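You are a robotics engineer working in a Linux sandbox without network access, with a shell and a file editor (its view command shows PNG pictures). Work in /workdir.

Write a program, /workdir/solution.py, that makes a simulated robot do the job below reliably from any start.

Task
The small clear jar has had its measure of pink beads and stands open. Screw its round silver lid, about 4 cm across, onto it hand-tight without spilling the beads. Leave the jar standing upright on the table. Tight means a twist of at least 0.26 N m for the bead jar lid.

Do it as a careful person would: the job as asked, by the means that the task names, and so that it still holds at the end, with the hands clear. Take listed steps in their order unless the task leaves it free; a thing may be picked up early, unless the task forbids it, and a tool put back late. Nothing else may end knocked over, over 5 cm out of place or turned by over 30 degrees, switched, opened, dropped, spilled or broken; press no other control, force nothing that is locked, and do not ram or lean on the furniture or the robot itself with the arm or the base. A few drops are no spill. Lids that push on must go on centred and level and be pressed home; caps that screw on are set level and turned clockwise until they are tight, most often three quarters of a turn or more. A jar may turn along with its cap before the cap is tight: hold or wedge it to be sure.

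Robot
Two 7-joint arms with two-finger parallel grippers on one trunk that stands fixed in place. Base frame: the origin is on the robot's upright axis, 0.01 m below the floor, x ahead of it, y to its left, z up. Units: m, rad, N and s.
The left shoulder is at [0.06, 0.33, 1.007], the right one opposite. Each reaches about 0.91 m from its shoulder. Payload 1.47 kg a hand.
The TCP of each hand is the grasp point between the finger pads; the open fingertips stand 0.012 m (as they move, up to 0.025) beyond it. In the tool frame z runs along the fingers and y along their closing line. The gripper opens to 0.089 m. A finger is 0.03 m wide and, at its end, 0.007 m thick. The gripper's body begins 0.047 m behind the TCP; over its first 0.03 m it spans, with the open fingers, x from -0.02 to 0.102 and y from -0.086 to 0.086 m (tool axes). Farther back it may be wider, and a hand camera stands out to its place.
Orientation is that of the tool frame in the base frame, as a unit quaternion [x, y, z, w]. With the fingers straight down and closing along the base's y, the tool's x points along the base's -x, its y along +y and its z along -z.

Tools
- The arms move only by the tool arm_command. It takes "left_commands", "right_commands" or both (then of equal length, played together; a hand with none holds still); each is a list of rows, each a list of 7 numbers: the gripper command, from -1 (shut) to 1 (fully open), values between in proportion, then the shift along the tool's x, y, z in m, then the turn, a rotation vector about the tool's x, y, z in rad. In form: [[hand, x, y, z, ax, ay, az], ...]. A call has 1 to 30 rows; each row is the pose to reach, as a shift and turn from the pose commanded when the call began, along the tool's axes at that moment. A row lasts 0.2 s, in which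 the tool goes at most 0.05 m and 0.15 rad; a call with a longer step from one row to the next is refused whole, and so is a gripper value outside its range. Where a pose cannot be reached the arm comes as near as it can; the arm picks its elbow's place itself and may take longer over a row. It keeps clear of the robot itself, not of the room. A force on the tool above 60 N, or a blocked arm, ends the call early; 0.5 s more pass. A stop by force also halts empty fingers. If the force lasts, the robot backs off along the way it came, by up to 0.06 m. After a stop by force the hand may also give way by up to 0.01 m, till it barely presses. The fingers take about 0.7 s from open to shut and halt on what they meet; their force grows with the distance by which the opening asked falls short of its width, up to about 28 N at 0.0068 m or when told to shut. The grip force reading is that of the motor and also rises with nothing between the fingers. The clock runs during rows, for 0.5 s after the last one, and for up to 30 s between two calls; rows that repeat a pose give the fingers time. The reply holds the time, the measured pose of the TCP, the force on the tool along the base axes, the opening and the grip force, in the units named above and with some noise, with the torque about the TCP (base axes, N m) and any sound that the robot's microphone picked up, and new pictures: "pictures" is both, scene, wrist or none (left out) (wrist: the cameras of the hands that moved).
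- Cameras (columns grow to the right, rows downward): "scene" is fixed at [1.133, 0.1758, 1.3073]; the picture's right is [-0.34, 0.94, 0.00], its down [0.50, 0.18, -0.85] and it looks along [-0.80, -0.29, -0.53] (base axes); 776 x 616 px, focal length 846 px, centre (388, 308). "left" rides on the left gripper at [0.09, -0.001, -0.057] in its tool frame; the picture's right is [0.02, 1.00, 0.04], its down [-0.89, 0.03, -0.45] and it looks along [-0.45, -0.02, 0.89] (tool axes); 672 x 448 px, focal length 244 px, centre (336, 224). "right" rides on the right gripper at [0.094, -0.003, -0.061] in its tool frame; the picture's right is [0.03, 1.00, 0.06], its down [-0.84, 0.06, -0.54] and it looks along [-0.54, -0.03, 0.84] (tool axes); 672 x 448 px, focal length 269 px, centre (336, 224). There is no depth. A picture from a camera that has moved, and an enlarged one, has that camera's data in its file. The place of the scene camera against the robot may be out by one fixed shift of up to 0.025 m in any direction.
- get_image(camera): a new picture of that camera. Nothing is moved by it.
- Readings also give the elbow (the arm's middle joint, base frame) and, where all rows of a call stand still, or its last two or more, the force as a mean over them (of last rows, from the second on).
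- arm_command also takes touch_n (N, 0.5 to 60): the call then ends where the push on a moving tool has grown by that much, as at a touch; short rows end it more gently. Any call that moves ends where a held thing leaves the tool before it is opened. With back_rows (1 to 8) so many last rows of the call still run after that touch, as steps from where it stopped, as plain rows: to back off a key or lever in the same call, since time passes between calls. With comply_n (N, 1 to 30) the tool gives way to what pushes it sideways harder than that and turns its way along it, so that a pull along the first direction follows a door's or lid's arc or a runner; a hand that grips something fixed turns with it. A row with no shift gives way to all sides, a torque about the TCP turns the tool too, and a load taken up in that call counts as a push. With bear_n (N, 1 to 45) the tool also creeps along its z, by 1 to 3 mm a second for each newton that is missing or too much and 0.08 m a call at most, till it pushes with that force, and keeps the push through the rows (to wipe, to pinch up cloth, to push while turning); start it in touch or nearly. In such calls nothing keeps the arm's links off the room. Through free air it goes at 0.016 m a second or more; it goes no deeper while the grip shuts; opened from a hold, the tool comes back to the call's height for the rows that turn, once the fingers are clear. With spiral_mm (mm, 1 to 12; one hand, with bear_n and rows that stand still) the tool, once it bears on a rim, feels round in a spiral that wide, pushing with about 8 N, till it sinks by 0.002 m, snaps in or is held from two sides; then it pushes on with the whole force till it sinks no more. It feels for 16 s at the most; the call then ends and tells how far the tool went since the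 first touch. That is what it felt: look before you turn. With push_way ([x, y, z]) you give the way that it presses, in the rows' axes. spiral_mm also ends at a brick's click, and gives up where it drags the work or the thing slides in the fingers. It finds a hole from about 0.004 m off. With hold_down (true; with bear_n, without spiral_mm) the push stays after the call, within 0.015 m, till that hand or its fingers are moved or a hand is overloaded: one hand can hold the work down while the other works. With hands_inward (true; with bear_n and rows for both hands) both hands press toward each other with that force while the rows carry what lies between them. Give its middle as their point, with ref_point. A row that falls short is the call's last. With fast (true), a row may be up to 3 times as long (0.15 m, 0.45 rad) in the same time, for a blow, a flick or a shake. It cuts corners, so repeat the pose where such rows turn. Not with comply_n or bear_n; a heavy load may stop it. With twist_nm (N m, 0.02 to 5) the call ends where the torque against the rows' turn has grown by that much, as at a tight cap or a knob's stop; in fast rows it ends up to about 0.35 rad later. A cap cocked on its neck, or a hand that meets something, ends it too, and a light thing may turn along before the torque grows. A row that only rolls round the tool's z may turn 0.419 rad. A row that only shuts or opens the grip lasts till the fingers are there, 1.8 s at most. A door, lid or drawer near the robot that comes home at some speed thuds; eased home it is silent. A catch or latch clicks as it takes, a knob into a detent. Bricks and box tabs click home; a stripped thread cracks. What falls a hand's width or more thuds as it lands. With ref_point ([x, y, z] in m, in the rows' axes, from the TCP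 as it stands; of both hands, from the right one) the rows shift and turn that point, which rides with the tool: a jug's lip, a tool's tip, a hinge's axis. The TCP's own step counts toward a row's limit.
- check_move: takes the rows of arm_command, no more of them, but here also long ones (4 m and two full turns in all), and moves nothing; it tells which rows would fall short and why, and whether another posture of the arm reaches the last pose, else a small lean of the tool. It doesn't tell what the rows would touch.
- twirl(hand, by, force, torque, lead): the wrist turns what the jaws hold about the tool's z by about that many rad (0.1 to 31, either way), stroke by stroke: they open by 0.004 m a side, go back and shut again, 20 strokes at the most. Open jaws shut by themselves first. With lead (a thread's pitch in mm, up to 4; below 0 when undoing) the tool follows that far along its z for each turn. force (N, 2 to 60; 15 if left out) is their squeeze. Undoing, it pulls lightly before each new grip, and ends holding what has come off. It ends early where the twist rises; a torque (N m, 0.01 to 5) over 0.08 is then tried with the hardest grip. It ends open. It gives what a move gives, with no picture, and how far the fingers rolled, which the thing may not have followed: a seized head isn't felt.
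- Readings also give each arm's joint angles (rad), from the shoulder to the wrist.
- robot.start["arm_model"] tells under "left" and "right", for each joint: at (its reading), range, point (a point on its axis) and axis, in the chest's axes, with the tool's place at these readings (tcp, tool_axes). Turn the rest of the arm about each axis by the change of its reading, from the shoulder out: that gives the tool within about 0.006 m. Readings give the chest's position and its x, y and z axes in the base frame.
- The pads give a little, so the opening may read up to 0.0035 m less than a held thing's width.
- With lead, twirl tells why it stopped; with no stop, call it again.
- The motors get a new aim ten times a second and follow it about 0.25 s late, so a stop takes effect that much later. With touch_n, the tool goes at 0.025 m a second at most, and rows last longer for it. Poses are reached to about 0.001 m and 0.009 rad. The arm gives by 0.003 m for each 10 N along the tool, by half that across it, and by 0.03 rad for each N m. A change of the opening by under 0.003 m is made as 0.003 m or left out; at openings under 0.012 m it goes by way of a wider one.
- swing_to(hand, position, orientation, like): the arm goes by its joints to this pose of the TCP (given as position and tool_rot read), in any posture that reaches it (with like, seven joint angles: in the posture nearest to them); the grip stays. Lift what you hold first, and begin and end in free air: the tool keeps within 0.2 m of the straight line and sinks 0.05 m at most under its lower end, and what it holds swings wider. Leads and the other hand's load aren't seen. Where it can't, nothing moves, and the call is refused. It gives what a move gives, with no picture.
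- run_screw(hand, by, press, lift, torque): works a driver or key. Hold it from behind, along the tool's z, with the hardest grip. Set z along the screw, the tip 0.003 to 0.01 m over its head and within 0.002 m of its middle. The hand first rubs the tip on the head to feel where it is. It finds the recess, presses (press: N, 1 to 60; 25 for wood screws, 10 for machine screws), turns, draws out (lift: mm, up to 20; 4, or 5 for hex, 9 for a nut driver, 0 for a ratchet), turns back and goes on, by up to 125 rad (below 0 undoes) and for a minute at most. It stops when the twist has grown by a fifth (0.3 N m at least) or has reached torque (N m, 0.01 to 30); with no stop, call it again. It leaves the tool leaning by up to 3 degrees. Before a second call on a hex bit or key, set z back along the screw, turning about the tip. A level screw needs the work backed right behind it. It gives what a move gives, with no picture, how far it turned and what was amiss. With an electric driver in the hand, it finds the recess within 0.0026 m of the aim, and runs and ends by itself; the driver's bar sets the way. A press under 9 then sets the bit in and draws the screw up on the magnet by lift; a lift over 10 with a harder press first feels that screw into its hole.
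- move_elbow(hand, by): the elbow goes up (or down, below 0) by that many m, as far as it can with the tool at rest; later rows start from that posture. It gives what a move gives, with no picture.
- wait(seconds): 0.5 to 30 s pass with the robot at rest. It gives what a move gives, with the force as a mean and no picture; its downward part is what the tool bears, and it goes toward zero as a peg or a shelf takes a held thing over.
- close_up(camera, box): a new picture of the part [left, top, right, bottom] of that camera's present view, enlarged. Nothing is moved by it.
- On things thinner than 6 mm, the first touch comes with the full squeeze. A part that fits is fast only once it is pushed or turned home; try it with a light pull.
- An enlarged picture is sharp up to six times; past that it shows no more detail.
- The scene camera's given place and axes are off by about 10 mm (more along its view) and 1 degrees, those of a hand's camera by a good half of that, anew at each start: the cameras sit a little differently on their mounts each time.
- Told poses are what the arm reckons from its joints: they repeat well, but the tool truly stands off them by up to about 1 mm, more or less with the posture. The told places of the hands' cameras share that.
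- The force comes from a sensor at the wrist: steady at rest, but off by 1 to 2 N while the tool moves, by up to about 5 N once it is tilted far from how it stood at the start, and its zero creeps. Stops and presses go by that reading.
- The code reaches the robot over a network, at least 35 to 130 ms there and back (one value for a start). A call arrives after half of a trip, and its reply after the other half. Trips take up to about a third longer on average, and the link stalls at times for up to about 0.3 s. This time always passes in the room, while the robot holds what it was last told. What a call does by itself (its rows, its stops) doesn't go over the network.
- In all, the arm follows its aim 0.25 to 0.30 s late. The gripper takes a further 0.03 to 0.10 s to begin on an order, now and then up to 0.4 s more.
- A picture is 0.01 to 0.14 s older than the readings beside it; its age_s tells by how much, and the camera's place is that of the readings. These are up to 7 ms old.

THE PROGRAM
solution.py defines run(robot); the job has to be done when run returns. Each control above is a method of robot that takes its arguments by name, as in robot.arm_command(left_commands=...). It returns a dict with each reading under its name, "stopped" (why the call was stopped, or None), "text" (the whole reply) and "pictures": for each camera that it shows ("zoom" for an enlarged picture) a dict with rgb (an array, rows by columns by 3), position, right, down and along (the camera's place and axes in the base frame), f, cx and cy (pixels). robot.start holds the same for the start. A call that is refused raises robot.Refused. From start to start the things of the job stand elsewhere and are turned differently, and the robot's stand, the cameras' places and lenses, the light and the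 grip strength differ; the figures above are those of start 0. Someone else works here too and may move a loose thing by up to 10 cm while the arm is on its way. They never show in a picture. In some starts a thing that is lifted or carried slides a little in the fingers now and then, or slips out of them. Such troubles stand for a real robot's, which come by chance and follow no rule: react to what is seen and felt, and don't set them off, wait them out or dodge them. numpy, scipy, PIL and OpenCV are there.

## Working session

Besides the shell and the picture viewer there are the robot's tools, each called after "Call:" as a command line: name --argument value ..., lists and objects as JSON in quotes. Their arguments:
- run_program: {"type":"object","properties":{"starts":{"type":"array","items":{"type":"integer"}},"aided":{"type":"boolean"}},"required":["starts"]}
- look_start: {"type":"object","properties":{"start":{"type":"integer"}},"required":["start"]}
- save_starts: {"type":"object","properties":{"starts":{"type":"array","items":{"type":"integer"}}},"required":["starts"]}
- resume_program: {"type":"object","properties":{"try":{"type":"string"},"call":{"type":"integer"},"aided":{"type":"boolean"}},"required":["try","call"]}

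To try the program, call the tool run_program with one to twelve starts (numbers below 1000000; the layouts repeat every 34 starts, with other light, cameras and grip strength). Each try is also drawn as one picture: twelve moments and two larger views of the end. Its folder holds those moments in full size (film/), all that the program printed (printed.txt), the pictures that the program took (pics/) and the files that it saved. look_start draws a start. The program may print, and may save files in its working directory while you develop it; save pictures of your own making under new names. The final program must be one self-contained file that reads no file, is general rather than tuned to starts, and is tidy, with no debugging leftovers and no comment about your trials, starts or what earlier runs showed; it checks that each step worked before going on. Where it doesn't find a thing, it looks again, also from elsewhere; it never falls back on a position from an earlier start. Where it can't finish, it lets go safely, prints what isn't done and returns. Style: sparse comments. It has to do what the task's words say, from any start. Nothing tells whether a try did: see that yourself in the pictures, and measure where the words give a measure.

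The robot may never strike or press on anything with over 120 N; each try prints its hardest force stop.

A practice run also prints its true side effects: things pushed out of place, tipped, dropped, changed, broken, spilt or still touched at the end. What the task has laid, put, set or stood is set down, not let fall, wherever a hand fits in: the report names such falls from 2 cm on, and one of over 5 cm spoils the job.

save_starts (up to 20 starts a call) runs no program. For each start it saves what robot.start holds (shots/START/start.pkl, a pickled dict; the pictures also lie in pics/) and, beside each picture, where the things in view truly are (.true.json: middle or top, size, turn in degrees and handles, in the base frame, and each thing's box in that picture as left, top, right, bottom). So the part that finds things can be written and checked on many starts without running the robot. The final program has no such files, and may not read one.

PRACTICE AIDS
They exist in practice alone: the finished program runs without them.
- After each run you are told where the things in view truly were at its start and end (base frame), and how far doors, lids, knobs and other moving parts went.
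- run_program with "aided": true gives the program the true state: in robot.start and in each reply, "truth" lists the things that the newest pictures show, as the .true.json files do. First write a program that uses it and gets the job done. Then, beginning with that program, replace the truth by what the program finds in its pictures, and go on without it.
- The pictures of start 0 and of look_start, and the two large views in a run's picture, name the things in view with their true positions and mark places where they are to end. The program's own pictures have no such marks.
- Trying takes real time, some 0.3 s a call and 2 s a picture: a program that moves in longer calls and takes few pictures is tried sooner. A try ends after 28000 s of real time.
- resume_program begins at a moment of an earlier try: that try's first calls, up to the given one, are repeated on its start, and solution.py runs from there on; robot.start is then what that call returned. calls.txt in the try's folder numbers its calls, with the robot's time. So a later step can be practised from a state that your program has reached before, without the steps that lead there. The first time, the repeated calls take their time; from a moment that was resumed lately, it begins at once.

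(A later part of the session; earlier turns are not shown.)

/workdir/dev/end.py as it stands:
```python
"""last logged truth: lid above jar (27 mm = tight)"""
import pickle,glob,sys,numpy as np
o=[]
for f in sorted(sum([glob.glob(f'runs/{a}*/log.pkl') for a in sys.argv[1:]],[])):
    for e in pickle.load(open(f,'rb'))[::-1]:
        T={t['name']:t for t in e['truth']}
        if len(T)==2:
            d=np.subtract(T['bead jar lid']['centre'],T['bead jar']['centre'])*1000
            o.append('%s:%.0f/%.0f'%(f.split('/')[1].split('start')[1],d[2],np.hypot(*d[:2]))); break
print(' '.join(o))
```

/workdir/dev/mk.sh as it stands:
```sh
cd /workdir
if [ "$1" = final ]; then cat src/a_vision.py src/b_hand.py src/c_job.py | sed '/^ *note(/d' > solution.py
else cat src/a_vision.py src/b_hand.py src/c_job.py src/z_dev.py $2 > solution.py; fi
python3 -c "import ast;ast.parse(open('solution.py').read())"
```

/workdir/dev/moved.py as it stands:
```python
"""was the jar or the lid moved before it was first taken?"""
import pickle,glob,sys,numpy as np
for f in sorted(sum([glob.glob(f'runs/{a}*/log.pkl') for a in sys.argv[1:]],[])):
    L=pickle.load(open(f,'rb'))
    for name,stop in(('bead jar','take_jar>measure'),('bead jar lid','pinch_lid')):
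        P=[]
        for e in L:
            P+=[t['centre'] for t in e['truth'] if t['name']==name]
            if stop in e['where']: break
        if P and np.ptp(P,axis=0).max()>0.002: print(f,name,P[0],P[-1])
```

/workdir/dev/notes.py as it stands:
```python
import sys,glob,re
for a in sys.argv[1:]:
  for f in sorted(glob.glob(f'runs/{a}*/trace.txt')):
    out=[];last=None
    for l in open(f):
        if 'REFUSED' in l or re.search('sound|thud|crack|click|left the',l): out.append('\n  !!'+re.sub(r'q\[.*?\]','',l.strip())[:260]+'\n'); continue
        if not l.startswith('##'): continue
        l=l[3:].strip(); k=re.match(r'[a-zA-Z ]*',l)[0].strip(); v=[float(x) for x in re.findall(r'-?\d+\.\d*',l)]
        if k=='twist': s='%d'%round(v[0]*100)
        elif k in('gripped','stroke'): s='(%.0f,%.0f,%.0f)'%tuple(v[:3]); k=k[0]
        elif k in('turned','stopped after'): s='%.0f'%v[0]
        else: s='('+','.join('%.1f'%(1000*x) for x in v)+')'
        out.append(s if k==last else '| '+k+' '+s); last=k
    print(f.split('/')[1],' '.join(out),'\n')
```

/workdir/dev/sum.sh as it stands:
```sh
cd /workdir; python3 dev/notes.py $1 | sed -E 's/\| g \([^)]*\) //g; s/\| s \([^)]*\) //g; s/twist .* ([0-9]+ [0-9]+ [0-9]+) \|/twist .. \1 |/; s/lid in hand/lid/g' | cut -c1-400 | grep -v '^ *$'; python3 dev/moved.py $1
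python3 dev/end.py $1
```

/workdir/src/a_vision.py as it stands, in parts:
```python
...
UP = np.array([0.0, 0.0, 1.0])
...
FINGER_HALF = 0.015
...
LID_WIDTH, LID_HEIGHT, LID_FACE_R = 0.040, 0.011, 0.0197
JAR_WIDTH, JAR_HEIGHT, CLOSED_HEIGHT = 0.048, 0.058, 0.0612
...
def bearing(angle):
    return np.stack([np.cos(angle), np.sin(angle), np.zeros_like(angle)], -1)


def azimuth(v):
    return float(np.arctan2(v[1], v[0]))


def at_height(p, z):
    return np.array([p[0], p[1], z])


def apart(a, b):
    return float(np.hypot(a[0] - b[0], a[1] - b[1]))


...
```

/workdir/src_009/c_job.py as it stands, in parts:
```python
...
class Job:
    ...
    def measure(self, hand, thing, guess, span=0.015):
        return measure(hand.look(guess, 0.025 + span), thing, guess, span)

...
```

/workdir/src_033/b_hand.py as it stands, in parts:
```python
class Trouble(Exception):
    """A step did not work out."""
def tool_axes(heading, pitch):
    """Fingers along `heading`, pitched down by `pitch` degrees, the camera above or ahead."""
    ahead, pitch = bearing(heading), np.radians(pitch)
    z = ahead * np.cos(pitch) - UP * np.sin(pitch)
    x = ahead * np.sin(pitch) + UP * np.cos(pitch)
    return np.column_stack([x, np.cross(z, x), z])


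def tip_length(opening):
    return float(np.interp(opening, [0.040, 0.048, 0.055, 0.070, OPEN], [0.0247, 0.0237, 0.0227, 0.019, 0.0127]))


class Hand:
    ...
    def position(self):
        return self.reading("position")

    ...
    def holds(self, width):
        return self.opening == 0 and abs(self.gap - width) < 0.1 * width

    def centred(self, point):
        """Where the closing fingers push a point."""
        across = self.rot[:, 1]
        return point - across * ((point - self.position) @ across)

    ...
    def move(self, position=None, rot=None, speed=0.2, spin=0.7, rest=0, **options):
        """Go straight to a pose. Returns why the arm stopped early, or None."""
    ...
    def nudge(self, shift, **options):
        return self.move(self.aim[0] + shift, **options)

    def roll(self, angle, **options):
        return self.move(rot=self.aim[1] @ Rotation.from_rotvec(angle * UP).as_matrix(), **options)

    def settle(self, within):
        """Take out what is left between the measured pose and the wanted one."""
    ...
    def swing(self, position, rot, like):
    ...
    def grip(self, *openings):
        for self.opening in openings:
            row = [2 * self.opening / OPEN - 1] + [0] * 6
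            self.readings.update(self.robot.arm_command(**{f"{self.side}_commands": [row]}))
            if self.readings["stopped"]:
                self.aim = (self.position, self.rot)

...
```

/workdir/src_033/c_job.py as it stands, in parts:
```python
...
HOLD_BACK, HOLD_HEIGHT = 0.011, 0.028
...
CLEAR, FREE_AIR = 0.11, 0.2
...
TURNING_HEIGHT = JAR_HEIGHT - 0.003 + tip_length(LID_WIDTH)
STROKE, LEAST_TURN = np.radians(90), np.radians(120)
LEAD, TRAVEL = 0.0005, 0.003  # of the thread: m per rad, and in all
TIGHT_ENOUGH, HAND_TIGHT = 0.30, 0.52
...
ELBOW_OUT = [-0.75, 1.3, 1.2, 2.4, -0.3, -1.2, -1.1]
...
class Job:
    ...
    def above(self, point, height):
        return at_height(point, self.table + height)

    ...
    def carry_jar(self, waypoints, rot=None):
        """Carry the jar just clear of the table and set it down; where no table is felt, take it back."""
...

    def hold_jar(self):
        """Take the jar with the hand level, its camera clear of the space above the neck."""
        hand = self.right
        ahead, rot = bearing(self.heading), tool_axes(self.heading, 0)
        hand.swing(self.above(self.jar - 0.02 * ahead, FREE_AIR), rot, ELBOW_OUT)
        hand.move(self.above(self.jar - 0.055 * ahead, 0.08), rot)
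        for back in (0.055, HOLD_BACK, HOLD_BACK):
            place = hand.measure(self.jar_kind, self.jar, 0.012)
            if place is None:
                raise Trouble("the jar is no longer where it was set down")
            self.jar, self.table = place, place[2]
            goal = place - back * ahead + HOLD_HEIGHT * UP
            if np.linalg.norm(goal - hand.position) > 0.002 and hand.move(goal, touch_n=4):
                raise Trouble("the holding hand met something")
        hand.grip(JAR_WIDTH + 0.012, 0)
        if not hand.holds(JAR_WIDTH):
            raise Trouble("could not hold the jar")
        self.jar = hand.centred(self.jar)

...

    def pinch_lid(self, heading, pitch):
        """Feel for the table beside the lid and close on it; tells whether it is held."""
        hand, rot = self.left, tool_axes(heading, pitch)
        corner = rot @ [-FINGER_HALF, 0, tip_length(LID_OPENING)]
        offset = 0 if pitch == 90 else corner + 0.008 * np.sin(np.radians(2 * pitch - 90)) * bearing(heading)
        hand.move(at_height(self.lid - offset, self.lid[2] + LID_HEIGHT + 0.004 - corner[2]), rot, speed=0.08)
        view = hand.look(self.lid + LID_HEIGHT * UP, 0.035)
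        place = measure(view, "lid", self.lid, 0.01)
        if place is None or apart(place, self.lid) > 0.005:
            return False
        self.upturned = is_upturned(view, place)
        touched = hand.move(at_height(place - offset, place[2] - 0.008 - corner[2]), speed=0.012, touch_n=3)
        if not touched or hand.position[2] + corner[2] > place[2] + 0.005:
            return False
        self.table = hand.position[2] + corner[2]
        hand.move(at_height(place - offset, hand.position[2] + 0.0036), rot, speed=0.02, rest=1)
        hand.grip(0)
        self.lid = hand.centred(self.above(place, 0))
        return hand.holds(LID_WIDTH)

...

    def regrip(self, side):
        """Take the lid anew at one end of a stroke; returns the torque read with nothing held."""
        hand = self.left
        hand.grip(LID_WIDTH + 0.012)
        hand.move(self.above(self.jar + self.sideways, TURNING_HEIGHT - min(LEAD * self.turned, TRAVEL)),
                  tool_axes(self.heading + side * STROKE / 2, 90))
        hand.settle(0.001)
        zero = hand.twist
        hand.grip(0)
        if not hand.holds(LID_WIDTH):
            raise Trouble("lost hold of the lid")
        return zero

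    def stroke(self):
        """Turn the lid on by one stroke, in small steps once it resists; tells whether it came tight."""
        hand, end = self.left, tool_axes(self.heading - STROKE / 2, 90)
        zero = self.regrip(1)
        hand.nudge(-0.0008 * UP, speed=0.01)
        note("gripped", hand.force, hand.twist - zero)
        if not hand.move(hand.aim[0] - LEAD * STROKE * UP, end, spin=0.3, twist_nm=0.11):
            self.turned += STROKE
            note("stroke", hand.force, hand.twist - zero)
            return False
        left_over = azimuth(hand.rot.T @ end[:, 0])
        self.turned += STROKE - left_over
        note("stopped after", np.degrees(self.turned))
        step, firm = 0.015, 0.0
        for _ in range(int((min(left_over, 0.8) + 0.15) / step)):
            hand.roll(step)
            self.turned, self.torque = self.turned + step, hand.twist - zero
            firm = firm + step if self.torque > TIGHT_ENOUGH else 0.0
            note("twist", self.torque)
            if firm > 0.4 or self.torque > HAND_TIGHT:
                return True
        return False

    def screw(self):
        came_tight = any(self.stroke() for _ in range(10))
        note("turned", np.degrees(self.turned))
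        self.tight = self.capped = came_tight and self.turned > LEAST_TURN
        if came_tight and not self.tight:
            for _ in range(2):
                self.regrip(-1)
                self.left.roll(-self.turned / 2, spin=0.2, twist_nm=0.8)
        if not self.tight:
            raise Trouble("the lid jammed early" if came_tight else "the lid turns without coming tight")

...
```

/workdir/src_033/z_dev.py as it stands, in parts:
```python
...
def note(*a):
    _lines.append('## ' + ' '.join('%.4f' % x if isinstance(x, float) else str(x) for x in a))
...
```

```bash
cd /workdir && ls runs/037_start47618/pics runs/034_start47618/pics | grep png | tr '\n' ' '
```

```text
000_left.png 000_right.png 000_scene.png 004_right.png 005_left.png 006_zoom.png 007_zoom.png 012_zoom.png 014_zoom.png 018_left.png 019_zoom.png 033_zoom.png 035_zoom.png 038_zoom.png 045_zoom.png 048_zoom.png 065_zoom.png 067_zoom.png 069_zoom.png 083_zoom.png 087_zoom.png 176_zoom.png 178_zoom.png 191_zoom.png 157_right.png 158_left.png 159_scene.png 175_right.png 
```

```bash
cd /workdir && python3 - <<'E'
from PIL import Image, ImageDraw
import json
ps=['runs/037_start47618/pics/157_right.png','runs/037_start47618/pics/158_left.png','runs/034_start47618/pics/065_zoom.png','runs/034_start47618/pics/083_zoom.png']
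out=Image.new('RGB',(1344,896))
for i,p in enumerate(ps): out.paste(Image.open(p).convert('RGB').resize((672,448)),(672*(i%2),448*(i//2)))
out.save('/tmp/a.png')
for n in ('033','035','038','065','083','087'): print(n,json.load(open(f'runs/034_start47618/pics/{n}_zoom.json')))
E
head -12 runs/037_start47618/printed.txt | cut -c1-200
```

```text
033 {'position': [0.5277, -0.1275, 0.9239], 'right': [0.466, -0.8847, -0.0116], 'down': [-0.4944, -0.2496, -0.8326], 'along': [0.7338, 0.3937, -0.5537], 'f': 1156.8, 'cx': 286.2, 'cy': -54.8, 'age_s': 0.019}
035 {'position': [0.5286, -0.1281, 0.874], 'right': [0.4669, -0.8842, -0.0117], 'down': [-0.4949, -0.2502, -0.8322], 'along': [0.7329, 0.3943, -0.5544], 'f': 1131.7, 'cx': 272.7, 'cy': 284.9, 'age_s': 0.015}
038 {'position': [0.5677, -0.1079, 0.8743], 'right': [0.4665, -0.8845, -0.0113], 'down': [-0.4948, -0.2503, -0.8322], 'along': [0.7332, 0.3937, -0.5544], 'f': 747.2, 'cx': 279.7, 'cy': 32.7, 'age_s': 0.042}
065 {'position': [0.5671, -0.1451, 0.8774], 'right': [0.4667, -0.8844, -0.0108], 'down': [-0.495, -0.2511, -0.8319], 'along': [0.733, 0.3936, -0.5549], 'f': 862.8, 'cx': 263.6, 'cy': 1.2, 'age_s': 0.024}
083 {'position': [0.5635, -0.0715, 0.8796], 'right': [0.4666, -0.8844, -0.01], 'down': [-0.494, -0.2513, -0.8323], 'along': [0.7337, 0.3933, -0.5542], 'f': 874.9, 'cx': 260.7, 'cy': -7.5, 'age_s': 0.041}
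087 {'position': [0.5635, -0.0715, 0.8796], 'right': [0.4666, -0.8844, -0.01], 'down': [-0.4941, -0.2513, -0.8323], 'along': [0.7336, 0.3933, -0.5542], 'f': 807.1, 'cx': 257.9, 'cy': 229.2, 'age_s': 0.04}
start 167.9 l: p[0.6318, -0.0397, 0.8359] F[0.4, -0.7, -0.1] T[-0.01, -0.1, 0.39] g0.0406 r: p[0.6208, -0.0448, 0.7962] F[-3.0, 6.1, 3.1] T[-0.37, 0.61, -1.17] g0.0472 None [('jar', [0.63, -0.04, 0.79
wait 169.5 l: p[0.6318, -0.0398, 0.836] F[0.0, -0.4, -0.1] T[-0.02, -0.05, 0.3] g0.0406 r: p[0.6209, -0.0449, 0.7962] F[-2.5, 5.5, 3.0] T[-0.32, 0.58, -1.06] g0.0472 None [('jar', [0.63, -0.04, 0.791]
right None None [('jar', [0.63, -0.04, 0.791], -26.0, 0), ('jar lid', [0.631, -0.04, 0.819], 136.0, 0)]
left None None [('jar', [0.63, -0.04, 0.791], -26.0, 0), ('jar lid', [0.631, -0.04, 0.819], 136.0, 0)]
scene None None [('jar', [0.63, -0.04, 0.791], -26.0, 0), ('jar lid', [0.631, -0.04, 0.819], 136.0, 0)]
0 170.8 l: p[0.6315, -0.0392, 0.8359] F[0.7, -0.9, -0.1] T[-0.04, -0.04, 0.43] g0.0406 r: p[0.6206, -0.0443, 0.7961] F[-3.0, 6.2, 3.3] T[-0.34, 0.56, -1.17] g0.0472 None [('jar', [0.63, -0.039, 0.791]
1 171.7 l: p[0.6317, -0.0396, 0.836] F[0.2, -1.2, -0.2] T[-0.08, -0.11, 0.46] g0.0406 r: p[0.6208, -0.0446, 0.7962] F[-3.1, 6.6, 3.2] T[-0.31, 0.52, -1.24] g0.0472 None [('jar', [0.63, -0.04, 0.791], 
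2 172.5 l: p[0.6318, -0.0398, 0.8359] F[0.2, -0.7, -0.3] T[-0.1, -0.02, 0.57] g0.0406 r: p[0.6209, -0.0449, 0.7961] F[-2.6, 5.9, 2.8] T[-0.26, 0.52, -1.33] g0.0472 None [('jar', [0.631, -0.04, 0.791],
3 173.4 l: p[0.632, -0.0398, 0.836] F[0.2, -0.1, 0.1] T[-0.16, -0.17, 0.54] g0.0406 r: p[0.6208, -0.0449, 0.7962] F[-3.0, 5.7, 3.5] T[-0.23, 0.68, -1.31] g0.0472 None [('jar', [0.63, -0.04, 0.791], -2
4 174.5 l: p[0.6315, -0.0394, 0.836] F[0.5, -0.5, -0.1] T[-0.15, -0.13, 0.45] g0.0406 r: p[0.6205, -0.0446, 0.7962] F[-3.5, 5.8, 2.9] T[-0.19, 0.53, -1.22] g0.0472 None [('jar', [0.63, -0.04, 0.791], 
5 175.5 l: p[0.6317, -0.0393, 0.8361] F[0.5, -0.4, 0.0] T[-0.18, -0.1, 0.35] g0.0406 r: p[0.6206, -0.0443, 0.7963] F[-3.0, 5.8, 3.3] T[-0.2, 0.58, -1.1] g0.0472 None [('jar', [0.63, -0.039, 0.791], -2
6 176.3 l: p[0.6318, -0.0395, 0.836] F[0.4, -0.5, 0.1] T[-0.11, -0.04, 0.26] g0.0406 r: p[0.6208, -0.0446, 0.7962] F[-2.9, 5.5, 2.8] T[-0.22, 0.55, -1.02] g0.0472 None [('jar', [0.63, -0.04, 0.791], -
```

View /tmp/a.png

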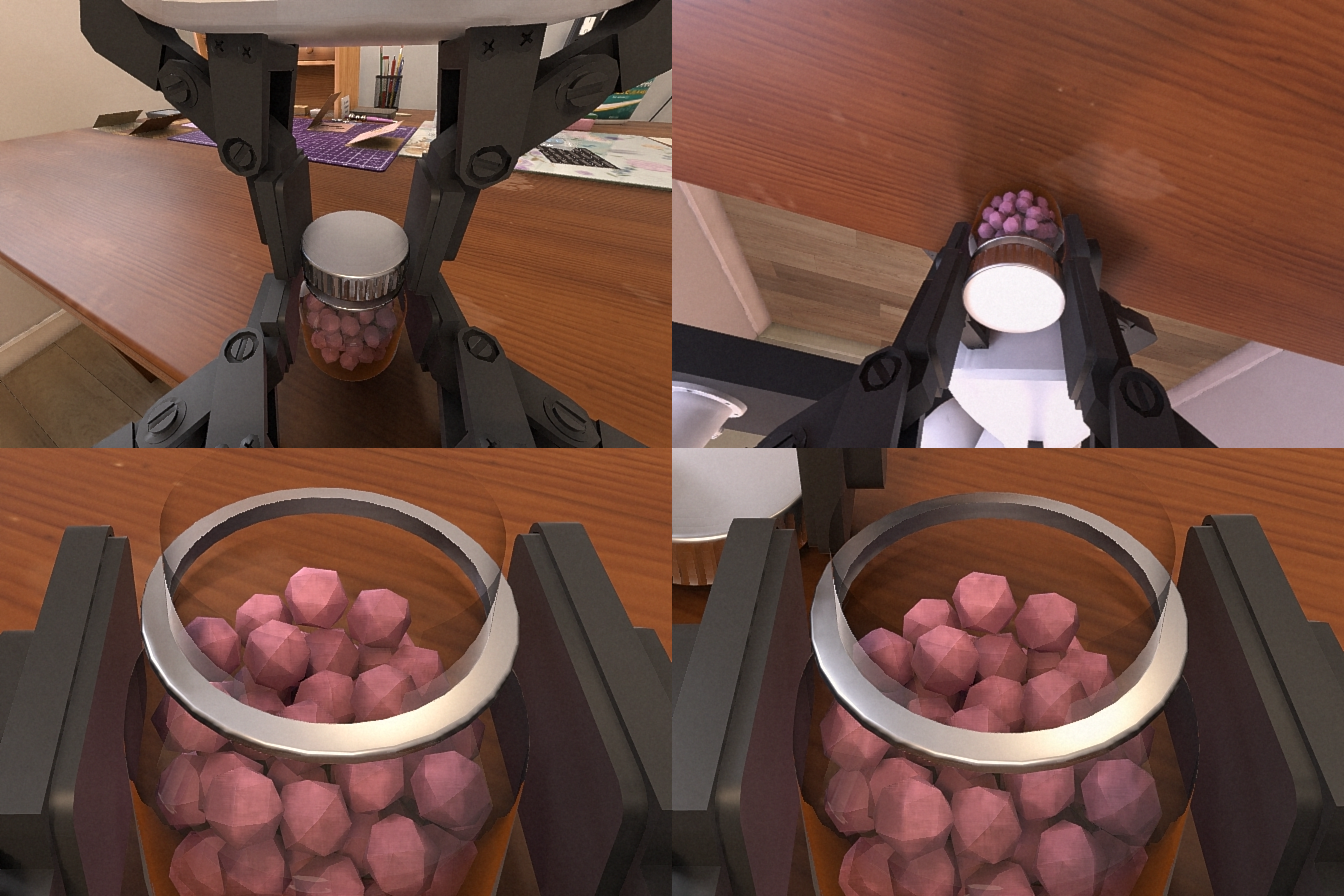

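```bash
cd /workdir && cat runs/037_start47618/pics/157_right.json; echo; python3 - <<'E'
import glob,re,numpy as np
# right hand height: at hold, after last shift, and at its release
for f in sorted(glob.glob('runs/03[0-5]*/trace.txt')+glob.glob('runs/028*/trace.txt')):
    o=[]
    for l in open(f):
        m=re.match(r'\d+ (\S+) r t\S+ p\[[^,]*,[^,]*,([^\]]*)\]',l)
        if not m: continue
        w,z=m[1],float(m[2])
        if w.endswith('hold_jar>grip'): z0=z; o.append('H')
        elif w.endswith('shift_jar>grip'): o.append('s%.1f'%(1000*(z-z0)))
        elif w.endswith('let_go>release_jar>grip') and o and o[-1][0]!='r': o.append('r%.1f'%(1000*(z-z0)))
    print(f.split('/')[1][9:],' '.join(x for i,x in enumerate(o) if i==0 or x[0]=='r' or i%2==0),end=' | ')
E
```

```text
{"position": [0.5634, -0.0702, 0.8827], "right": [0.4527, -0.8916, -0.0066], "down": [-0.4995, -0.2475, -0.8302], "along": [0.7386, 0.3791, -0.5574], "f": 232.4, "cx": 336.0, "cy": 224.0, "age_s": 0.02}
102 H s0.0 r1.8 | 103 H s0.1 r2.0 | 104 H r0.0 | 105 H r-0.2 H s-0.1 r2.3 | 106 H r1.1 | 107 H r3.1 | 108 H s2.9 r4.9 | 109 H r2.0 | 110 H s0.0 s-0.1 r1.6 | 111 H s3.0 r4.7 | 121 H s-0.2 r1.8 | 78 H r3.5 | 212 H s-0.3 s-0.4 r2.5 | 213 H s3.1 r3.0 H s2.4 r3.6 | 214 H s0.0 r1.9 | 215 H r1.5 | 216 H r2.0 | 217 H r0.2 H s3.1 r4.7 | 218 H r1.9 | 219 H r1.9 | 220 H s-0.1 r2.2 | 221 H s-0.1 r2.1 | 222 H s-0.2 s-0.2 r3.3 | 223 H s0.2 r1.9 | 213 H s-0.4 r2.0 | 217 H r0.8 | 218 H r2.9 | 223 H s0.2 r2.4 | 52 H s0.0 s0.0 r2.7 | 224 H r2.6 | 225 H r2.0 | 226 H r1.3 | 227 H s-0.3 s-0.1 r2.8 | 228 H r0.9 | 229 H r3.9 | 230 H r-0.1 | 231 H r1.4 H r0.0 | 232 H s0.0 r1.5 | 233 H r3.0 | 31234 H r1.9 | 470235 H r2.9 | 47618 H s-0.3 s-0.2 r2.9 | 
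```

```bash
cd /workdir && for r in 028_start108 028_start111 030_start213 030_start217; do grep "carry_jar" runs/$r/trace.txt | sed -E 's/ q\[[^]]*\]//; s/work>//' | cut -c1-135 | grep shift_jar; echo; done
```

```text
57 bring_lid>shift_jar>carry_jar>move r t77.5 p[0.5942,-0.1553,0.7996] yaw26.6 F[-0.3,0.1,-0.4] Tz-0.04 g0.0464 
58 bring_lid>shift_jar>carry_jar>move r t79.3 p[0.595,-0.08,0.7998] yaw26.6 F[0.2,0.2,-0.3] Tz0.0 g0.0464 
59 bring_lid>shift_jar>carry_jar>nudge>move r t80.4 p[0.595,-0.0798,0.7998] yaw26.6 F[0.3,0.3,0.8] Tz-0.02 g0.0464 stopped in row 3 (ri

44 bring_lid>shift_jar>carry_jar>move r t67.4 p[0.5422,-0.1767,0.7823] yaw25.0 F[-0.1,1.3,-3.3] Tz-0.14 g0.0464 
45 bring_lid>shift_jar>carry_jar>move r t68.9 p[0.5466,-0.1243,0.7825] yaw25.0 F[0.2,1.2,-3.1] Tz-0.11 g0.0461 
46 bring_lid>shift_jar>carry_jar>nudge>move r t70.1 p[0.5467,-0.1247,0.7824] yaw25.1 F[0.0,1.1,-2.4] Tz-0.11 g0.0461 stopped in row 3 (

48 bring_lid>shift_jar>carry_jar>move r t69.0 p[0.5452,-0.1726,0.7815] yaw24.9 F[-1.0,0.6,-0.6] Tz-0.15 g0.046 
49 bring_lid>shift_jar>carry_jar>move r t70.5 p[0.5494,-0.1247,0.7816] yaw24.7 F[-0.6,0.1,0.9] Tz-0.1 g0.046 
50 bring_lid>shift_jar>carry_jar>nudge>move r t71.7 p[0.5493,-0.1246,0.7816] yaw24.7 F[-0.7,0.4,0.8] Tz-0.11 g0.046 stopped in row 3 (r
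125 bring_lid>shift_jar>carry_jar>move r t181.2 p[0.5445,-0.1852,0.7834] yaw25.1 F[-0.6,0.4,-0.2] Tz-0.09 g0.0467 
126 bring_lid>shift_jar>carry_jar>move r t182.8 p[0.5507,-0.1242,0.7826] yaw25.0 F[-0.2,0.5,0.2] Tz-0.06 g0.0467 
127 bring_lid>shift_jar>carry_jar>nudge>move r t184.1 p[0.5508,-0.1246,0.7826] yaw25.1 F[-0.6,0.3,0.2] Tz-0.07 g0.0464 stopped in row 3

120 bring_lid>shift_jar>carry_jar>move r t179.3 p[0.5458,-0.1868,0.7909] yaw27.3 F[-0.8,0.2,-0.3] Tz-0.1 g0.0472 
121 bring_lid>shift_jar>carry_jar>move r t180.9 p[0.5408,-0.1254,0.7913] yaw27.4 F[-0.9,0.2,-0.8] Tz-0.1 g0.0469 
122 bring_lid>shift_jar>carry_jar>nudge>move r t182.1 p[0.541,-0.1255,0.791] yaw27.4 F[-0.9,0.5,0.8] Tz-0.13 g0.0469 stopped in row 3 (
```

```bash
cd /workdir && python3 - <<'E'
p='src/c_job.py'
s=open(p).read()
old=s[s.index("    def hold_jar(self):"):s.index("    def pinch_lid(")]
new='''    def clasp_jar(self, *backs):
        """Bring the level hand round the jar by sight and close it."""
        hand = self.right
        for back in backs:
            place = hand.measure(self.jar_kind, self.jar, 0.012)
            if place is None:
                raise Trouble("the jar is no longer where it was set down")
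            self.jar, goal = place, place - back * bearing(self.heading) + HOLD_HEIGHT * UP
            if np.linalg.norm(goal - hand.position) > 0.002 and hand.move(goal, touch_n=4):
                raise Trouble("the holding hand met something")
        hand.grip(JAR_WIDTH + 0.012, 0)
        if not hand.holds(JAR_WIDTH):
            raise Trouble("could not hold the jar")
        self.jar = hand.centred(self.jar)

    def hold_jar(self):
        """Take the jar with the hand level, its camera clear of the space above the neck."""
        ahead, rot = bearing(self.heading), tool_axes(self.heading, 0)
        self.right.swing(self.above(self.jar - 0.02 * ahead, FREE_AIR), rot, ELBOW_OUT)
        self.right.move(self.above(self.jar - 0.055 * ahead, 0.08), rot)
        self.clasp_jar(0.055, HOLD_BACK, HOLD_BACK)
        self.table = self.jar[2]

    def shift_jar(self, goal):
        """Move the held jar along the edge; a new grip undoes any sliding in the fingers."""
        hand = self.right
        if apart(self.jar, goal) > 0.01:
            self.carry_jar([goal])
            hand.grip(JAR_WIDTH + 0.012)
            self.clasp_jar(HOLD_BACK)
        place = hand.measure(self.jar_kind, self.jar, 0.008)
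        if place is None or not hand.holds(JAR_WIDTH):
            raise Trouble("the jar slid in the fingers")
        self.jar = place

'''
s=s.replace(old,new)
old=s[s.index("    def regrip(self, side):"):s.index("    def screw(self):")]
new='''    def regrip(self, side):
        """Take the lid anew at one end of a stroke; returns the torque read with nothing held."""
        hand = self.left
        height = self.table + TURNING_HEIGHT - min(LEAD * self.turned, TRAVEL)
        hand.grip(LID_WIDTH + 0.012)
        hand.move(at_height(self.jar + self.sideways, max(height, self.right.position[2] + HANDS_APART)),
                  tool_axes(self.heading + side * STROKE / 2, 90))
        hand.settle(0.001)
        zero = hand.twist
        hand.grip(0)
        if not hand.holds(LID_WIDTH):
            raise Trouble("lost hold of the lid")
        return zero

    def stroke(self):
        """Turn the lid on by one stroke, in small steps once it resists.

        Tells whether it is tight, that is, whether it stood up to the new grip at once.
        """
        hand, end = self.left, tool_axes(self.heading - STROKE / 2, 90)
        zero = self.regrip(1)
        hand.nudge(-0.0008 * UP, speed=0.01)
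        note("gripped", hand.force, hand.twist - zero)
        if not hand.move(hand.aim[0] - LEAD * STROKE * UP, end, spin=0.3, twist_nm=0.11):
            self.turned += STROKE
            note("stroke", hand.force, hand.twist - zero)
            return False
        left_over = azimuth(hand.rot.T @ end[:, 0])
        free, step, self.torque = STROKE - left_over, 0.015, 0.0
        note("stopped after", np.degrees(self.turned + free))
        for _ in range(int((min(left_over, 0.4) + 0.15) / step)):
            hand.roll(step)
            self.torque = max(self.torque, hand.twist - zero)
            note("twist", hand.twist - zero)
            if self.torque > HAND_TIGHT:
                break
            if self.torque < TIGHT_ENOUGH:
                free += step
        self.turned += free
        note("gap", hand.position[2] - self.right.position[2] - FINGER_HALF - tip_length(LID_WIDTH))
        return free < PLAY

'''
s=s.replace(old,new)
s=s.replace("""STROKE, LEAST_TURN = np.radians(90), np.radians(120)
""","""HANDS_APART = FINGER_HALF + 0.006 + tip_length(LID_WIDTH)  # in height, so that the fingers cannot rub
STROKE, LEAST_TURN, PLAY = np.radians([90, 120, 8])
""")
open(p,'w').write(s)
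E
sh dev/mk.sh
```

```text
(no output)
```

Call:
run_program --starts '[47618,222,213,111,108,227]' --aided true

```text
start 47618: the program ran to its end; ended at 238 s after 174 calls; force stops 0; side effects: none; picture: runs/038_start47618/film.png
truly, at the start (base frame, m): bead jar middle [0.695, -0.195, 0.788], turned -42.0 degrees
truly, at the end (base frame, m): bead jar middle [0.696, -0.196, 0.788], turned -48.0 degrees; bead jar lid middle [0.696, -0.196, 0.815], turned 39.0 degrees
truly, parts that move: pink envelope flap turns from 180 (shut) to 10 (open) degrees: 172 at the start, 172 to 172 on the way, 172 at the end; striped card cover turns from 0 (shut) to 110 (open) degrees: 20.8 at the start, 20.8 to 20.8 on the way, 20.8 at the end; kraft greeting card cover turns from 0 (shut) to 110 (open) degrees: 50 at the start, 50 to 50 on the way, 50 at the end
Done: the lid came tight at 0.66 N m after 266 degrees

start 222: the program ran to its end; ended at 353 s after 250 calls; force stops 0; side effects: none; picture: runs/038_start222/film.png
truly, at the start (base frame, m): bead jar middle [0.695, -0.195, 0.788], turned -42.0 degrees; bead jar lid middle [0.725, 0.065, 0.764], turned -88.0 degrees
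truly, at the end (base frame, m): bead jar middle [0.694, -0.192, 0.788], turned -63.0 degrees; bead jar lid middle [0.694, -0.192, 0.815], turned 91.0 degrees
truly, parts that move: pink envelope flap turns from 180 (shut) to 10 (open) degrees: 172 at the start, 172 to 172 on the way, 172 at the end; striped card cover turns from 0 (shut) to 110 (open) degrees: 20.8 at the start, 20.8 to 20.8 on the way, 20.8 at the end; kraft greeting card cover turns from 0 (shut) to 110 (open) degrees: 50 at the start, 50 to 50 on the way, 50 at the end
Setback: the lid slid in the fingers
Done: the lid came tight at 0.53 N m after 272 degrees

start 213: the program ran to its end; ended at 192 s after 129 calls; force stops 0; side effects: none; picture: runs/038_start213/film.png
truly, at the start (base frame, m): bead jar middle [0.577, -0.022, 0.779], turned 113.0 degrees; bead jar lid middle [0.663, -0.034, 0.756], turned -96.0 degrees
truly, at the end (base frame, m): bead jar middle [0.577, -0.023, 0.779], turned 109.0 degrees
truly, parts that move: blank kraft card cover turns from 0 (shut) to 110 (open) degrees: 23.3 at the start, 23.3 to 23.3 on the way, 23.3 at the end; striped card cover turns from 0 (shut) to 110 (open) degrees: 20.8 at the start, 20.8 to 20.8 on the way, 20.8 at the end; kraft greeting card cover turns from 0 (shut) to 110 (open) degrees: 50 at the start, 50 to 50 on the way, 50 at the end
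Done: the lid came tight at 0.60 N m after 271 degrees

start 111: the program ran to its end; ended at 197 s after 128 calls; force stops 0; side effects: none; picture: runs/038_start111/film.png
truly, at the start (base frame, m): bead jar middle [0.577, -0.022, 0.779], turned 113.0 degrees; bead jar lid middle [0.663, -0.034, 0.756], turned -96.0 degrees
truly, at the end (base frame, m): bead jar middle [0.578, -0.022, 0.779], turned 107.0 degrees
truly, parts that move: blank kraft card cover turns from 0 (shut) to 110 (open) degrees: 23.3 at the start, 23.3 to 23.3 on the way, 23.3 at the end; striped card cover turns from 0 (shut) to 110 (open) degrees: 20.8 at the start, 20.8 to 20.8 on the way, 20.8 at the end; kraft greeting card cover turns from 0 (shut) to 110 (open) degrees: 50 at the start, 50 to 50 on the way, 50 at the end
Done: the lid came tight at 0.67 N m after 272 degrees

start 108: the program ran to its end; ended at 214 s after 158 calls; force stops 0; side effects: none; picture: runs/038_start108/film.png
truly, at the start (base frame, m): bead jar middle [0.71, -0.124, 0.797], turned -78.0 degrees; bead jar lid middle [0.7, -0.009, 0.773], turned -91.0 degrees
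truly, at the end (base frame, m): bead jar middle [0.712, -0.125, 0.797], turned -87.0 degrees; bead jar lid middle [0.712, -0.125, 0.824], turned 48.0 degrees
truly, parts that move: blank kraft card cover turns from 0 (shut) to 110 (open) degrees: 23.4 at the start, 23.4 to 23.4 on the way, 23.4 at the end; striped card cover turns from 0 (shut) to 110 (open) degrees: 20.8 at the start, 20.8 to 20.8 on the way, 20.8 at the end; kraft greeting card cover turns from 0 (shut) to 110 (open) degrees: 50 at the start, 50 to 50 on the way, 50 at the end
Done: the lid came tight at 0.69 N m after 273 degrees

start 227: the program ran to its end; ended at 206 s after 140 calls; force stops 0; side effects: none; picture: runs/038_start227/film.png
truly, at the start (base frame, m): bead jar middle [0.546, -0.354, 0.78], turned 124.0 degrees; bead jar lid middle [0.682, -0.035, 0.756], turned -96.0 degrees
truly, at the end (base frame, m): bead jar middle [0.546, -0.353, 0.78], turned 120.0 degrees; bead jar lid middle [0.546, -0.353, 0.807], turned 27.0 degrees
truly, parts that move: pink envelope flap turns from 180 (shut) to 10 (open) degrees: 172 at the start, 172 to 172 on the way, 172 at the end; striped card cover turns from 0 (shut) to 110 (open) degrees: 20.8 at the start, 20.8 to 20.8 on the way, 20.8 at the end; kraft greeting card cover turns from 0 (shut) to 110 (open) degrees: 50 at the start, 50 to 50 on the way, 50 at the end
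Done: the lid came tight at 0.61 N m after 271 degrees
```

```bash
cd /workdir && sed -i "s/s\/twist \.\* (\[0-9\]+ \[0-9\]+ \[0-9\]+) \\\\|\/twist \.\. \\\\1 |\//s\/twist [-0-9 ]* ([0-9]+ [0-9]+ [0-9]+) \\\\|\/twist .. \\\\1 |\/g; s\/stopped after\/at\/g/" dev/sum.sh; cat dev/sum.sh; sh dev/sum.sh 038
```

```text
cd /workdir; python3 dev/notes.py $1 | sed -E 's/\| g \([^)]*\) //g; s/\| s \([^)]*\) //g; s/twist [-0-9 ]* ([0-9]+ [0-9]+ [0-9]+) \|/twist .. \1 |/g; s/stopped after/at/g; s/lid in hand/lid/g' | cut -c1-400 | grep -v '^ *$'; python3 dev/moved.py $1
python3 dev/end.py $1
038_start108 | lid (2.0,-0.7,-1.2) | touch (0.7,-0.6,5.6) | pull (2.0,-0.5) | at 249 | twist .. 28 48 63 | gap (5.8) | at 271 | twist .. 29 52 69 | gap (6.2) | turned 273 
038_start111 | lid (0.5,-0.1,-5.0) | touch (-0.4,0.4,1.3) (-0.2,-0.1,5.3) | pull (2.1,-1.4) | at 269 | twist .. 21 40 65 | gap (6.1) | at 271 | twist 29 43 67 | gap (6.3) | turned 272 
038_start213 | lid (0.2,-0.1,-4.3) | touch (0.2,0.3,6.3) | pull (1.2,0.0) | at 269 | twist 28 45 62 | gap (7.0) | at 270 | twist 20 42 60 | gap (7.0) | turned 271 
038_start222 | lid None () | pull (7.8,-0.5) | lid (1.2,1.4,1.3) | touch (-0.1,-0.7,2.2) (-0.2,0.3,4.6) | pull (2.7,-2.3) | at 252 | twist .. 36 48 52 | gap (6.8) | at 271 | twist 9 30 53 | gap (7.6) | turned 272 
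038_start227 | lid (1.3,-0.2,1.9) | touch (0.1,0.0,4.4) | pull (1.5,0.1) | at 269 | twist 31 54 | gap (7.4) | at 270 | twist 23 42 61 | gap (7.2) | turned 271 
  !!120 work>put_back>swing swing_to REFUSED it found no way there; nothing moved
038_start47618 | lid (0.2,0.4,1.4) | touch (-0.3,0.4,-0.1) (-0.7,0.3,-0.1) (0.8,0.6,4.4) | pull (2.2,-1.3) | at 251 | twist .. 31 47 63 | gap (5.8) | at 265 | twist 28 43 66 | gap (6.9) | turned 266 
108:27/0 111:27/0 213:27/0 222:27/0 227:27/0 47618:27/0
```

```bash
cd /workdir && cp -r src src_038 && printf 'HANDS_APART = 0\nHOLD_HEIGHT = 0.0355\n' > dev/x_rub.py && sh dev/mk.sh dev dev/x_rub.py; cat dev/x_fail.py dev/x_drop.py | head -90
```

```text
# inject one kind of trouble per start
_sv, _st, _cj, _sl = Job.survey, Job.stroke, Job.carry_jar, Job.seat_lid; _K = [None]; _n = [0]
def _survey(s):
    _sv(s)
    if _K[0] == 'edge near': s.edge = s.edge - 0.1 * s.inward; _K[0] = None
    if _K[0] == 'edge far': s.edge = s.edge + 0.07 * s.inward; _K[0] = None
def _stroke(s):
    _n[0] += 1
    if _K[0] == 'stroke2' and _n[0] == 2 or _K[0] == 'stroke3' and _n[0] == 3: raise Trouble('injected')
    r = _st(s)
    if _K[0] == 'tight' and r: _K[0] = None; raise Trouble('injected')
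    return r
def _seat(s, m):
    _sl(s, m)
    if _K[0] == 'forget': _K[0] = None; s.left.grip(0.06); s.left.nudge(0.08 * UP); s.left.nudge(np.array([0, .1, 0])); s.capped = False; s.turned = 0; raise Trouble('injected')
Job.survey, Job.stroke, Job.seat_lid = _survey, _stroke, _seat
_run0 = _run
def _run(robot):
    y = [t for t in robot.start['truth'] if t['name'] == 'bead jar'][0]['centre'][1]
    _K[0] = {-0.191: 'edge near', -0.093: 'edge far', -0.277: 'stroke2', -0.159: 'stroke3', -0.204: 'tight', -0.124: 'forget'}[y]
    print('inject', _K[0]); _run0(robot)

ATTEMPTS = 4
_mv = Hand.move; _D = [None]
def _move(self, position=None, rot=None, **kw):
    if _D[0] is not None and self.side == 'left' and kw.get('touch_n') == 4:
        d, _D[0] = _D[0], None
        _mv(self, position + d * unit(self.aim[0] - position), speed=0.1)
        self.grip(0.06); self.look(); self.nudge(0.015 * UP); self.grip(0)
        return 'dropped'
    return _mv(self, position, rot, **kw)
Hand.move = _move
Job.put_back = lambda self: None
_run0 = _run
def _run(robot):
    y = [t for t in robot.start['truth'] if t['name'] == 'bead jar'][0]['centre'][1]
    _D[0] = {-0.191: 0.0, -0.093: 0.004, -0.277: 0.010, -0.159: 0.018, -0.204: 0.028, -0.124: 0.04, -0.101: 0.052, -0.091: 0.08}[y]
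    print('drop at', _D[0]); _run0(robot)
```

Call:
run_program --starts '[47618,227,229,218]' --aided true

```text
start 47618: the program ran to its end; ended at 326 s after 287 calls; force stops 0; side effects: none; picture: runs/039_start47618/film.png
truly, at the start (base frame, m): bead jar middle [0.695, -0.195, 0.788], turned -42.0 degrees
truly, at the end (base frame, m): bead jar middle [0.695, -0.196, 0.788], turned -53.0 degrees; bead jar lid middle [0.695, -0.196, 0.815], turned 33.0 degrees
truly, parts that move: pink envelope flap turns from 180 (shut) to 10 (open) degrees: 172 at the start, 172 to 172 on the way, 172 at the end; striped card cover turns from 0 (shut) to 110 (open) degrees: 20.8 at the start, 20.8 to 20.8 on the way, 20.8 at the end; kraft greeting card cover turns from 0 (shut) to 110 (open) degrees: 50 at the start, 50 to 50 on the way, 50 at the end
Done: the lid came tight at 0.58 N m after 256 degrees

start 227: the program ran to its end; ended at 298 s after 257 calls; force stops 0; side effects: none; picture: runs/039_start227/film.png
truly, at the start (base frame, m): bead jar middle [0.546, -0.354, 0.78], turned 124.0 degrees; bead jar lid middle [0.682, -0.035, 0.756], turned -96.0 degrees
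truly, at the end (base frame, m): bead jar middle [0.547, -0.353, 0.78], turned 120.0 degrees; bead jar lid middle [0.547, -0.353, 0.807], turned 27.0 degrees
truly, parts that move: pink envelope flap turns from 180 (shut) to 10 (open) degrees: 172 at the start, 172 to 172 on the way, 172 at the end; striped card cover turns from 0 (shut) to 110 (open) degrees: 20.8 at the start, 20.8 to 20.8 on the way, 20.8 at the end; kraft greeting card cover turns from 0 (shut) to 110 (open) degrees: 50 at the start, 50 to 50 on the way, 50 at the end
Done: the lid came tight at 0.67 N m after 249 degrees

start 229: the program ran to its end; ended at 263 s after 206 calls; force stops 0; side effects: none; picture: runs/039_start229/film.png
truly, at the start (base frame, m): bead jar middle [0.63, -0.292, 0.795], turned -70.0 degrees; bead jar lid middle [0.637, 0.028, 0.772], turned -90.0 degrees
truly, at the end (base frame, m): bead jar middle [0.63, -0.291, 0.795], turned -72.0 degrees; bead jar lid middle [0.63, -0.291, 0.822], turned 34.0 degrees
truly, parts that move: striped card cover turns from 0 (shut) to 110 (open) degrees: 20.8 at the start, 20.8 to 20.8 on the way, 20.8 at the end; blank kraft card cover turns from 0 (shut) to 110 (open) degrees: 23.2 at the start, 23.2 to 23.2 on the way, 23.2 at the end; pink envelope flap turns from 180 (shut) to 10 (open) degrees: 172 at the start, 172 to 172 on the way, 172 at the end; kraft greeting card cover turns from 0 (shut) to 110 (open) degrees: 50 at the start, 50 to 50 on the way, 50 at the end
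Done: the lid came tight at 0.58 N m after 260 degrees

start 218: the program ran to its end; ended at 287 s after 254 calls; force stops 0; side effects: none; picture: runs/039_start218/film.png
truly, at the start (base frame, m): bead jar middle [0.595, -0.14, 0.792], turned 8.0 degrees; bead jar lid middle [0.682, 0.081, 0.768], turned -84.0 degrees
truly, at the end (base frame, m): bead jar middle [0.597, -0.141, 0.792], turned 7.0 degrees; bead jar lid middle [0.597, -0.141, 0.819], turned 51.0 degrees; blank kraft card cover middle [0.748, 0.569, 0.782], turned to 23.4 degrees (shut 0.0, open 110.0)
truly, parts that move: striped card cover turns from 0 (shut) to 110 (open) degrees: 20.8 at the start, 20.8 to 20.8 on the way, 20.8 at the end; blank kraft card cover turns from 0 (shut) to 110 (open) degrees: 23.4 at the start, 23.4 to 23.4 on the way, 23.4 at the end; kraft greeting card cover turns from 0 (shut) to 110 (open) degrees: 50 at the start, 50 to 50 on the way, 50 at the end
Done: the lid came tight at 0.68 N m after 274 degrees
```

```bash
cd /workdir && python3 dev/notes.py 039 | sed -E 's/\| s \([^)]*\) //g'; python3 dev/end.py 039
```

```text
039_start218 | lid in hand (0.5,-0.7,1.0) | touch (-0.2,0.2,4.7) | pull (1.4,-1.7) | g (-1,1,1) | stopped after 70 | twist 6 14 21 16 14 13 12 13 14 10 9 9 11 11 12 12 12 13 13 14 16 14 14 17 16 16 16 18 18 20 19 21 20 20 22 19 | gap (-0.0) | g (-2,1,1) | stopped after 130 | twist 4 5 7 8 8 9 8 9 11 12 12 13 13 16 14 14 18 18 19 20 20 19 20 19 20 20 20 20 19 20 19 20 22 21 23 23 | gap (0.4) | g (-3,1,1) | stopped after 185 | twist 3 4 3 4 4 5 6 7 8 10 9 10 9 11 12 11 13 13 15 14 16 14 16 17 21 20 21 21 21 22 21 20 20 20 22 22 | gap (-0.1) | g (-0,0,1) | stopped after 248 | twist 5 7 8 8 8 9 9 9 10 10 12 12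 12 13 13 16 14 15 16 16 17 16 16 17 17 17 17 18 18 47 63 | gap (0.2) | g (-1,1,1) | stopped after 273 | twist 28 44 68 | gap (1.1) | turned 274 

039_start227 | lid in hand (1.6,0.1,1.2) | touch (0.2,-0.1,4.4) | pull (2.7,-2.2) | g (-2,1,2) | stopped after 52 | twist 3 2 3 3 7 5 8 7 9 8 10 11 12 11 12 12 12 13 13 14 14 14 15 19 16 16 23 23 29 33 39 42 44 44 38 42 | gap (-0.3) | g (-0,0,1) | g (-1,0,1) | stopped after 195 | twist 3 6 7 7 6 8 13 13 15 17 18 24 19 25 23 27 30 29 32 27 34 32 37 32 39 35 38 38 39 40 38 41 40 41 40 39 | gap (-0.2) | g (-1,1,1) | stopped after 214 | twist 4 7 7 9 7 8 10 9 9 10 12 12 12 13 14 15 16 20 17 17 21 19 23 21 24 22 24 24 25 30 31 49 53 | gap (-0.2) | g (-0,0,1) | stopped after 247 | twist 29 46 68 | gap (0.1) | g (-0,1,1) | stopped after 248 | twist 21 41 67 | gap (1.7) | turned 249 

039_start229 | lid in hand (-0.1,-0.6,0.8) | touch (-1.1,0.2,-0.0) (-0.3,-0.1,0.1) (0.7,0.1,4.7) | pull (1.5,-1.2) | g (-1,1,2) | stopped after 107 | twist 4 4 5 5 7 6 7 8 9 10 8 8 9 10 12 11 14 13 13 15 15 17 18 17 20 23 20 23 25 26 28 29 29 30 31 33 | gap (-0.8) | g (-2,1,2) | stopped after 222 | twist 6 8 9 10 10 11 12 12 13 14 13 18 16 17 | gap (-0.6) | g (-2,1,2) | stopped after 240 | twist 3 4 5 9 10 12 14 14 15 19 18 22 21 24 27 25 26 29 32 33 35 35 37 40 42 44 45 49 49 53 | gap (-0.8) | g (-0,0,1) | stopped after 257 | twist -1 25 29 29 32 30 38 58 | gap (-0.7) | turned 260 

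039_start47618 | lid in hand (0.0,0.3,1.5) | touch (-0.2,-0.2,4.2) | pull (2.0,-0.3) | g (-3,1,1) | stopped after 83 | twist 5 6 7 8 9 10 11 11 11 12 11 12 14 13 14 15 16 17 17 18 17 18 18 11 9 9 10 10 9 10 10 10 10 10 12 10 | gap (-0.0) | g (-0,0,1) | stopped after 155 | twist 5 6 7 7 7 8 8 9 2 9 10 11 11 13 12 11 12 15 13 12 11 13 16 13 14 14 13 14 15 15 15 18 16 16 16 16 | gap (-0.2) | g (-1,1,2) | stopped after 191 | twist 6 8 7 7 7 8 8 9 9 10 10 10 10 12 12 11 11 12 14 13 13 14 15 15 17 16 15 15 27 37 39 42 41 38 36 39 | gap (0.2) | g (-0,-0,1) | stopped after 241 | twist 8 9 10 12 13 15 16 17 18 19 21 21 23 24 27 28 29 32 34 34 36 37 39 41 42 46 45 46 47 49 48 47 50 63 | gap (-0.3) | g (-1,1,2) | stopped after 256 | twist 17 33 58 | gap (1.2) | turned 256 

218:27/0 227:27/0 229:27/0 47618:27/0
```

```bash
cd /workdir && sh dev/mk.sh dev dev/x_fail.py
```

```text
(no output)
```

Call:
run_program --starts '[24,22,15,6]' --aided true

```text
start 24: the program ran to its end; ended at 237 s after 145 calls; force stops 0; side effects: none; picture: runs/040_start24/film.png
truly, at the start (base frame, m): bead jar middle [0.718, -0.277, 0.794], turned 143.0 degrees; bead jar lid middle [0.671, 0.017, 0.77], turned -94.0 degrees
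truly, at the end (base frame, m): bead jar middle [0.718, -0.277, 0.794], turned 142.0 degrees; bead jar lid middle [0.718, -0.277, 0.821], turned 31.0 degrees
truly, parts that move: striped card cover turns from 0 (shut) to 110 (open) degrees: 20.8 at the start, 20.8 to 20.8 on the way, 20.8 at the end; blank kraft card cover turns from 0 (shut) to 110 (open) degrees: 23.2 at the start, 23.2 to 23.2 on the way, 23.2 at the end; kraft greeting card cover turns from 0 (shut) to 110 (open) degrees: 50 at the start, 50 to 50 on the way, 50 at the end
inject stroke2
Setback: injected
Done: the lid came tight at 0.55 N m after 274 degrees

start 22: the program ran to its end; ended at 240 s after 161 calls; force stops 0; side effects: none; picture: runs/040_start22/film.png
truly, at the start (base frame, m): bead jar middle [0.715, -0.159, 0.784], turned 98.0 degrees; bead jar lid middle [0.663, 0.048, 0.761], turned -86.0 degrees
truly, at the end (base frame, m): bead jar middle [0.714, -0.158, 0.784], turned 96.0 degrees; bead jar lid middle [0.714, -0.158, 0.811], turned 47.0 degrees
truly, parts that move: striped card cover turns from 0 (shut) to 110 (open) degrees: 20.8 at the start, 20.8 to 20.8 on the way, 20.8 at the end; blank kraft card cover turns from 0 (shut) to 110 (open) degrees: 23.2 at the start, 23.2 to 23.2 on the way, 23.2 at the end
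inject stroke3
Setback: injected
Done: the lid came tight at 0.63 N m after 272 degrees

start 15: the program ran to its end; ended at 266 s after 192 calls; force stops 0; side effects: none; picture: runs/040_start15/film.png
truly, at the start (base frame, m): bead jar middle [0.757, -0.204, 0.781], turned -112.0 degrees; bead jar lid middle [0.719, 0.084, 0.758], turned -89.0 degrees
truly, at the end (base frame, m): bead jar middle [0.754, -0.205, 0.781], turned -119.0 degrees; bead jar lid middle [0.754, -0.205, 0.808], turned 28.0 degrees
truly, parts that move: pink envelope flap turns from 180 (shut) to 10 (open) degrees: 172 at the start, 172 to 172 on the way, 172 at the end; striped card cover turns from 0 (shut) to 110 (open) degrees: 20.8 at the start, 20.8 to 20.8 on the way, 20.8 at the end; kraft greeting card cover turns from 0 (shut) to 110 (open) degrees: 50 at the start, 50 to 50 on the way, 50 at the end
inject tight
Setback: injected
Done: the lid came tight at 0.67 N m after 267 degrees

start 6: the program ran to its end; ended at 251 s after 174 calls; force stops 0; side effects: none; picture: runs/040_start6/film.png
truly, at the start (base frame, m): bead jar middle [0.71, -0.124, 0.797], turned -78.0 degrees; bead jar lid middle [0.7, -0.009, 0.773], turned -91.0 degrees
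truly, at the end (base frame, m): bead jar middle [0.709, -0.124, 0.797], turned -86.0 degrees; bead jar lid middle [0.709, -0.124, 0.824], turned 46.0 degrees
truly, parts that move: blank kraft card cover turns from 0 (shut) to 110 (open) degrees: 23.4 at the start, 23.4 to 23.4 on the way, 23.4 at the end; striped card cover turns from 0 (shut) to 110 (open) degrees: 20.8 at the start, 20.8 to 20.8 on the way, 20.8 at the end; kraft greeting card cover turns from 0 (shut) to 110 (open) degrees: 50 at the start, 50 to 50 on the way, 50 at the end
inject forget
Setback: injected
Done: the lid came tight at 0.54 N m after 228 degrees
```

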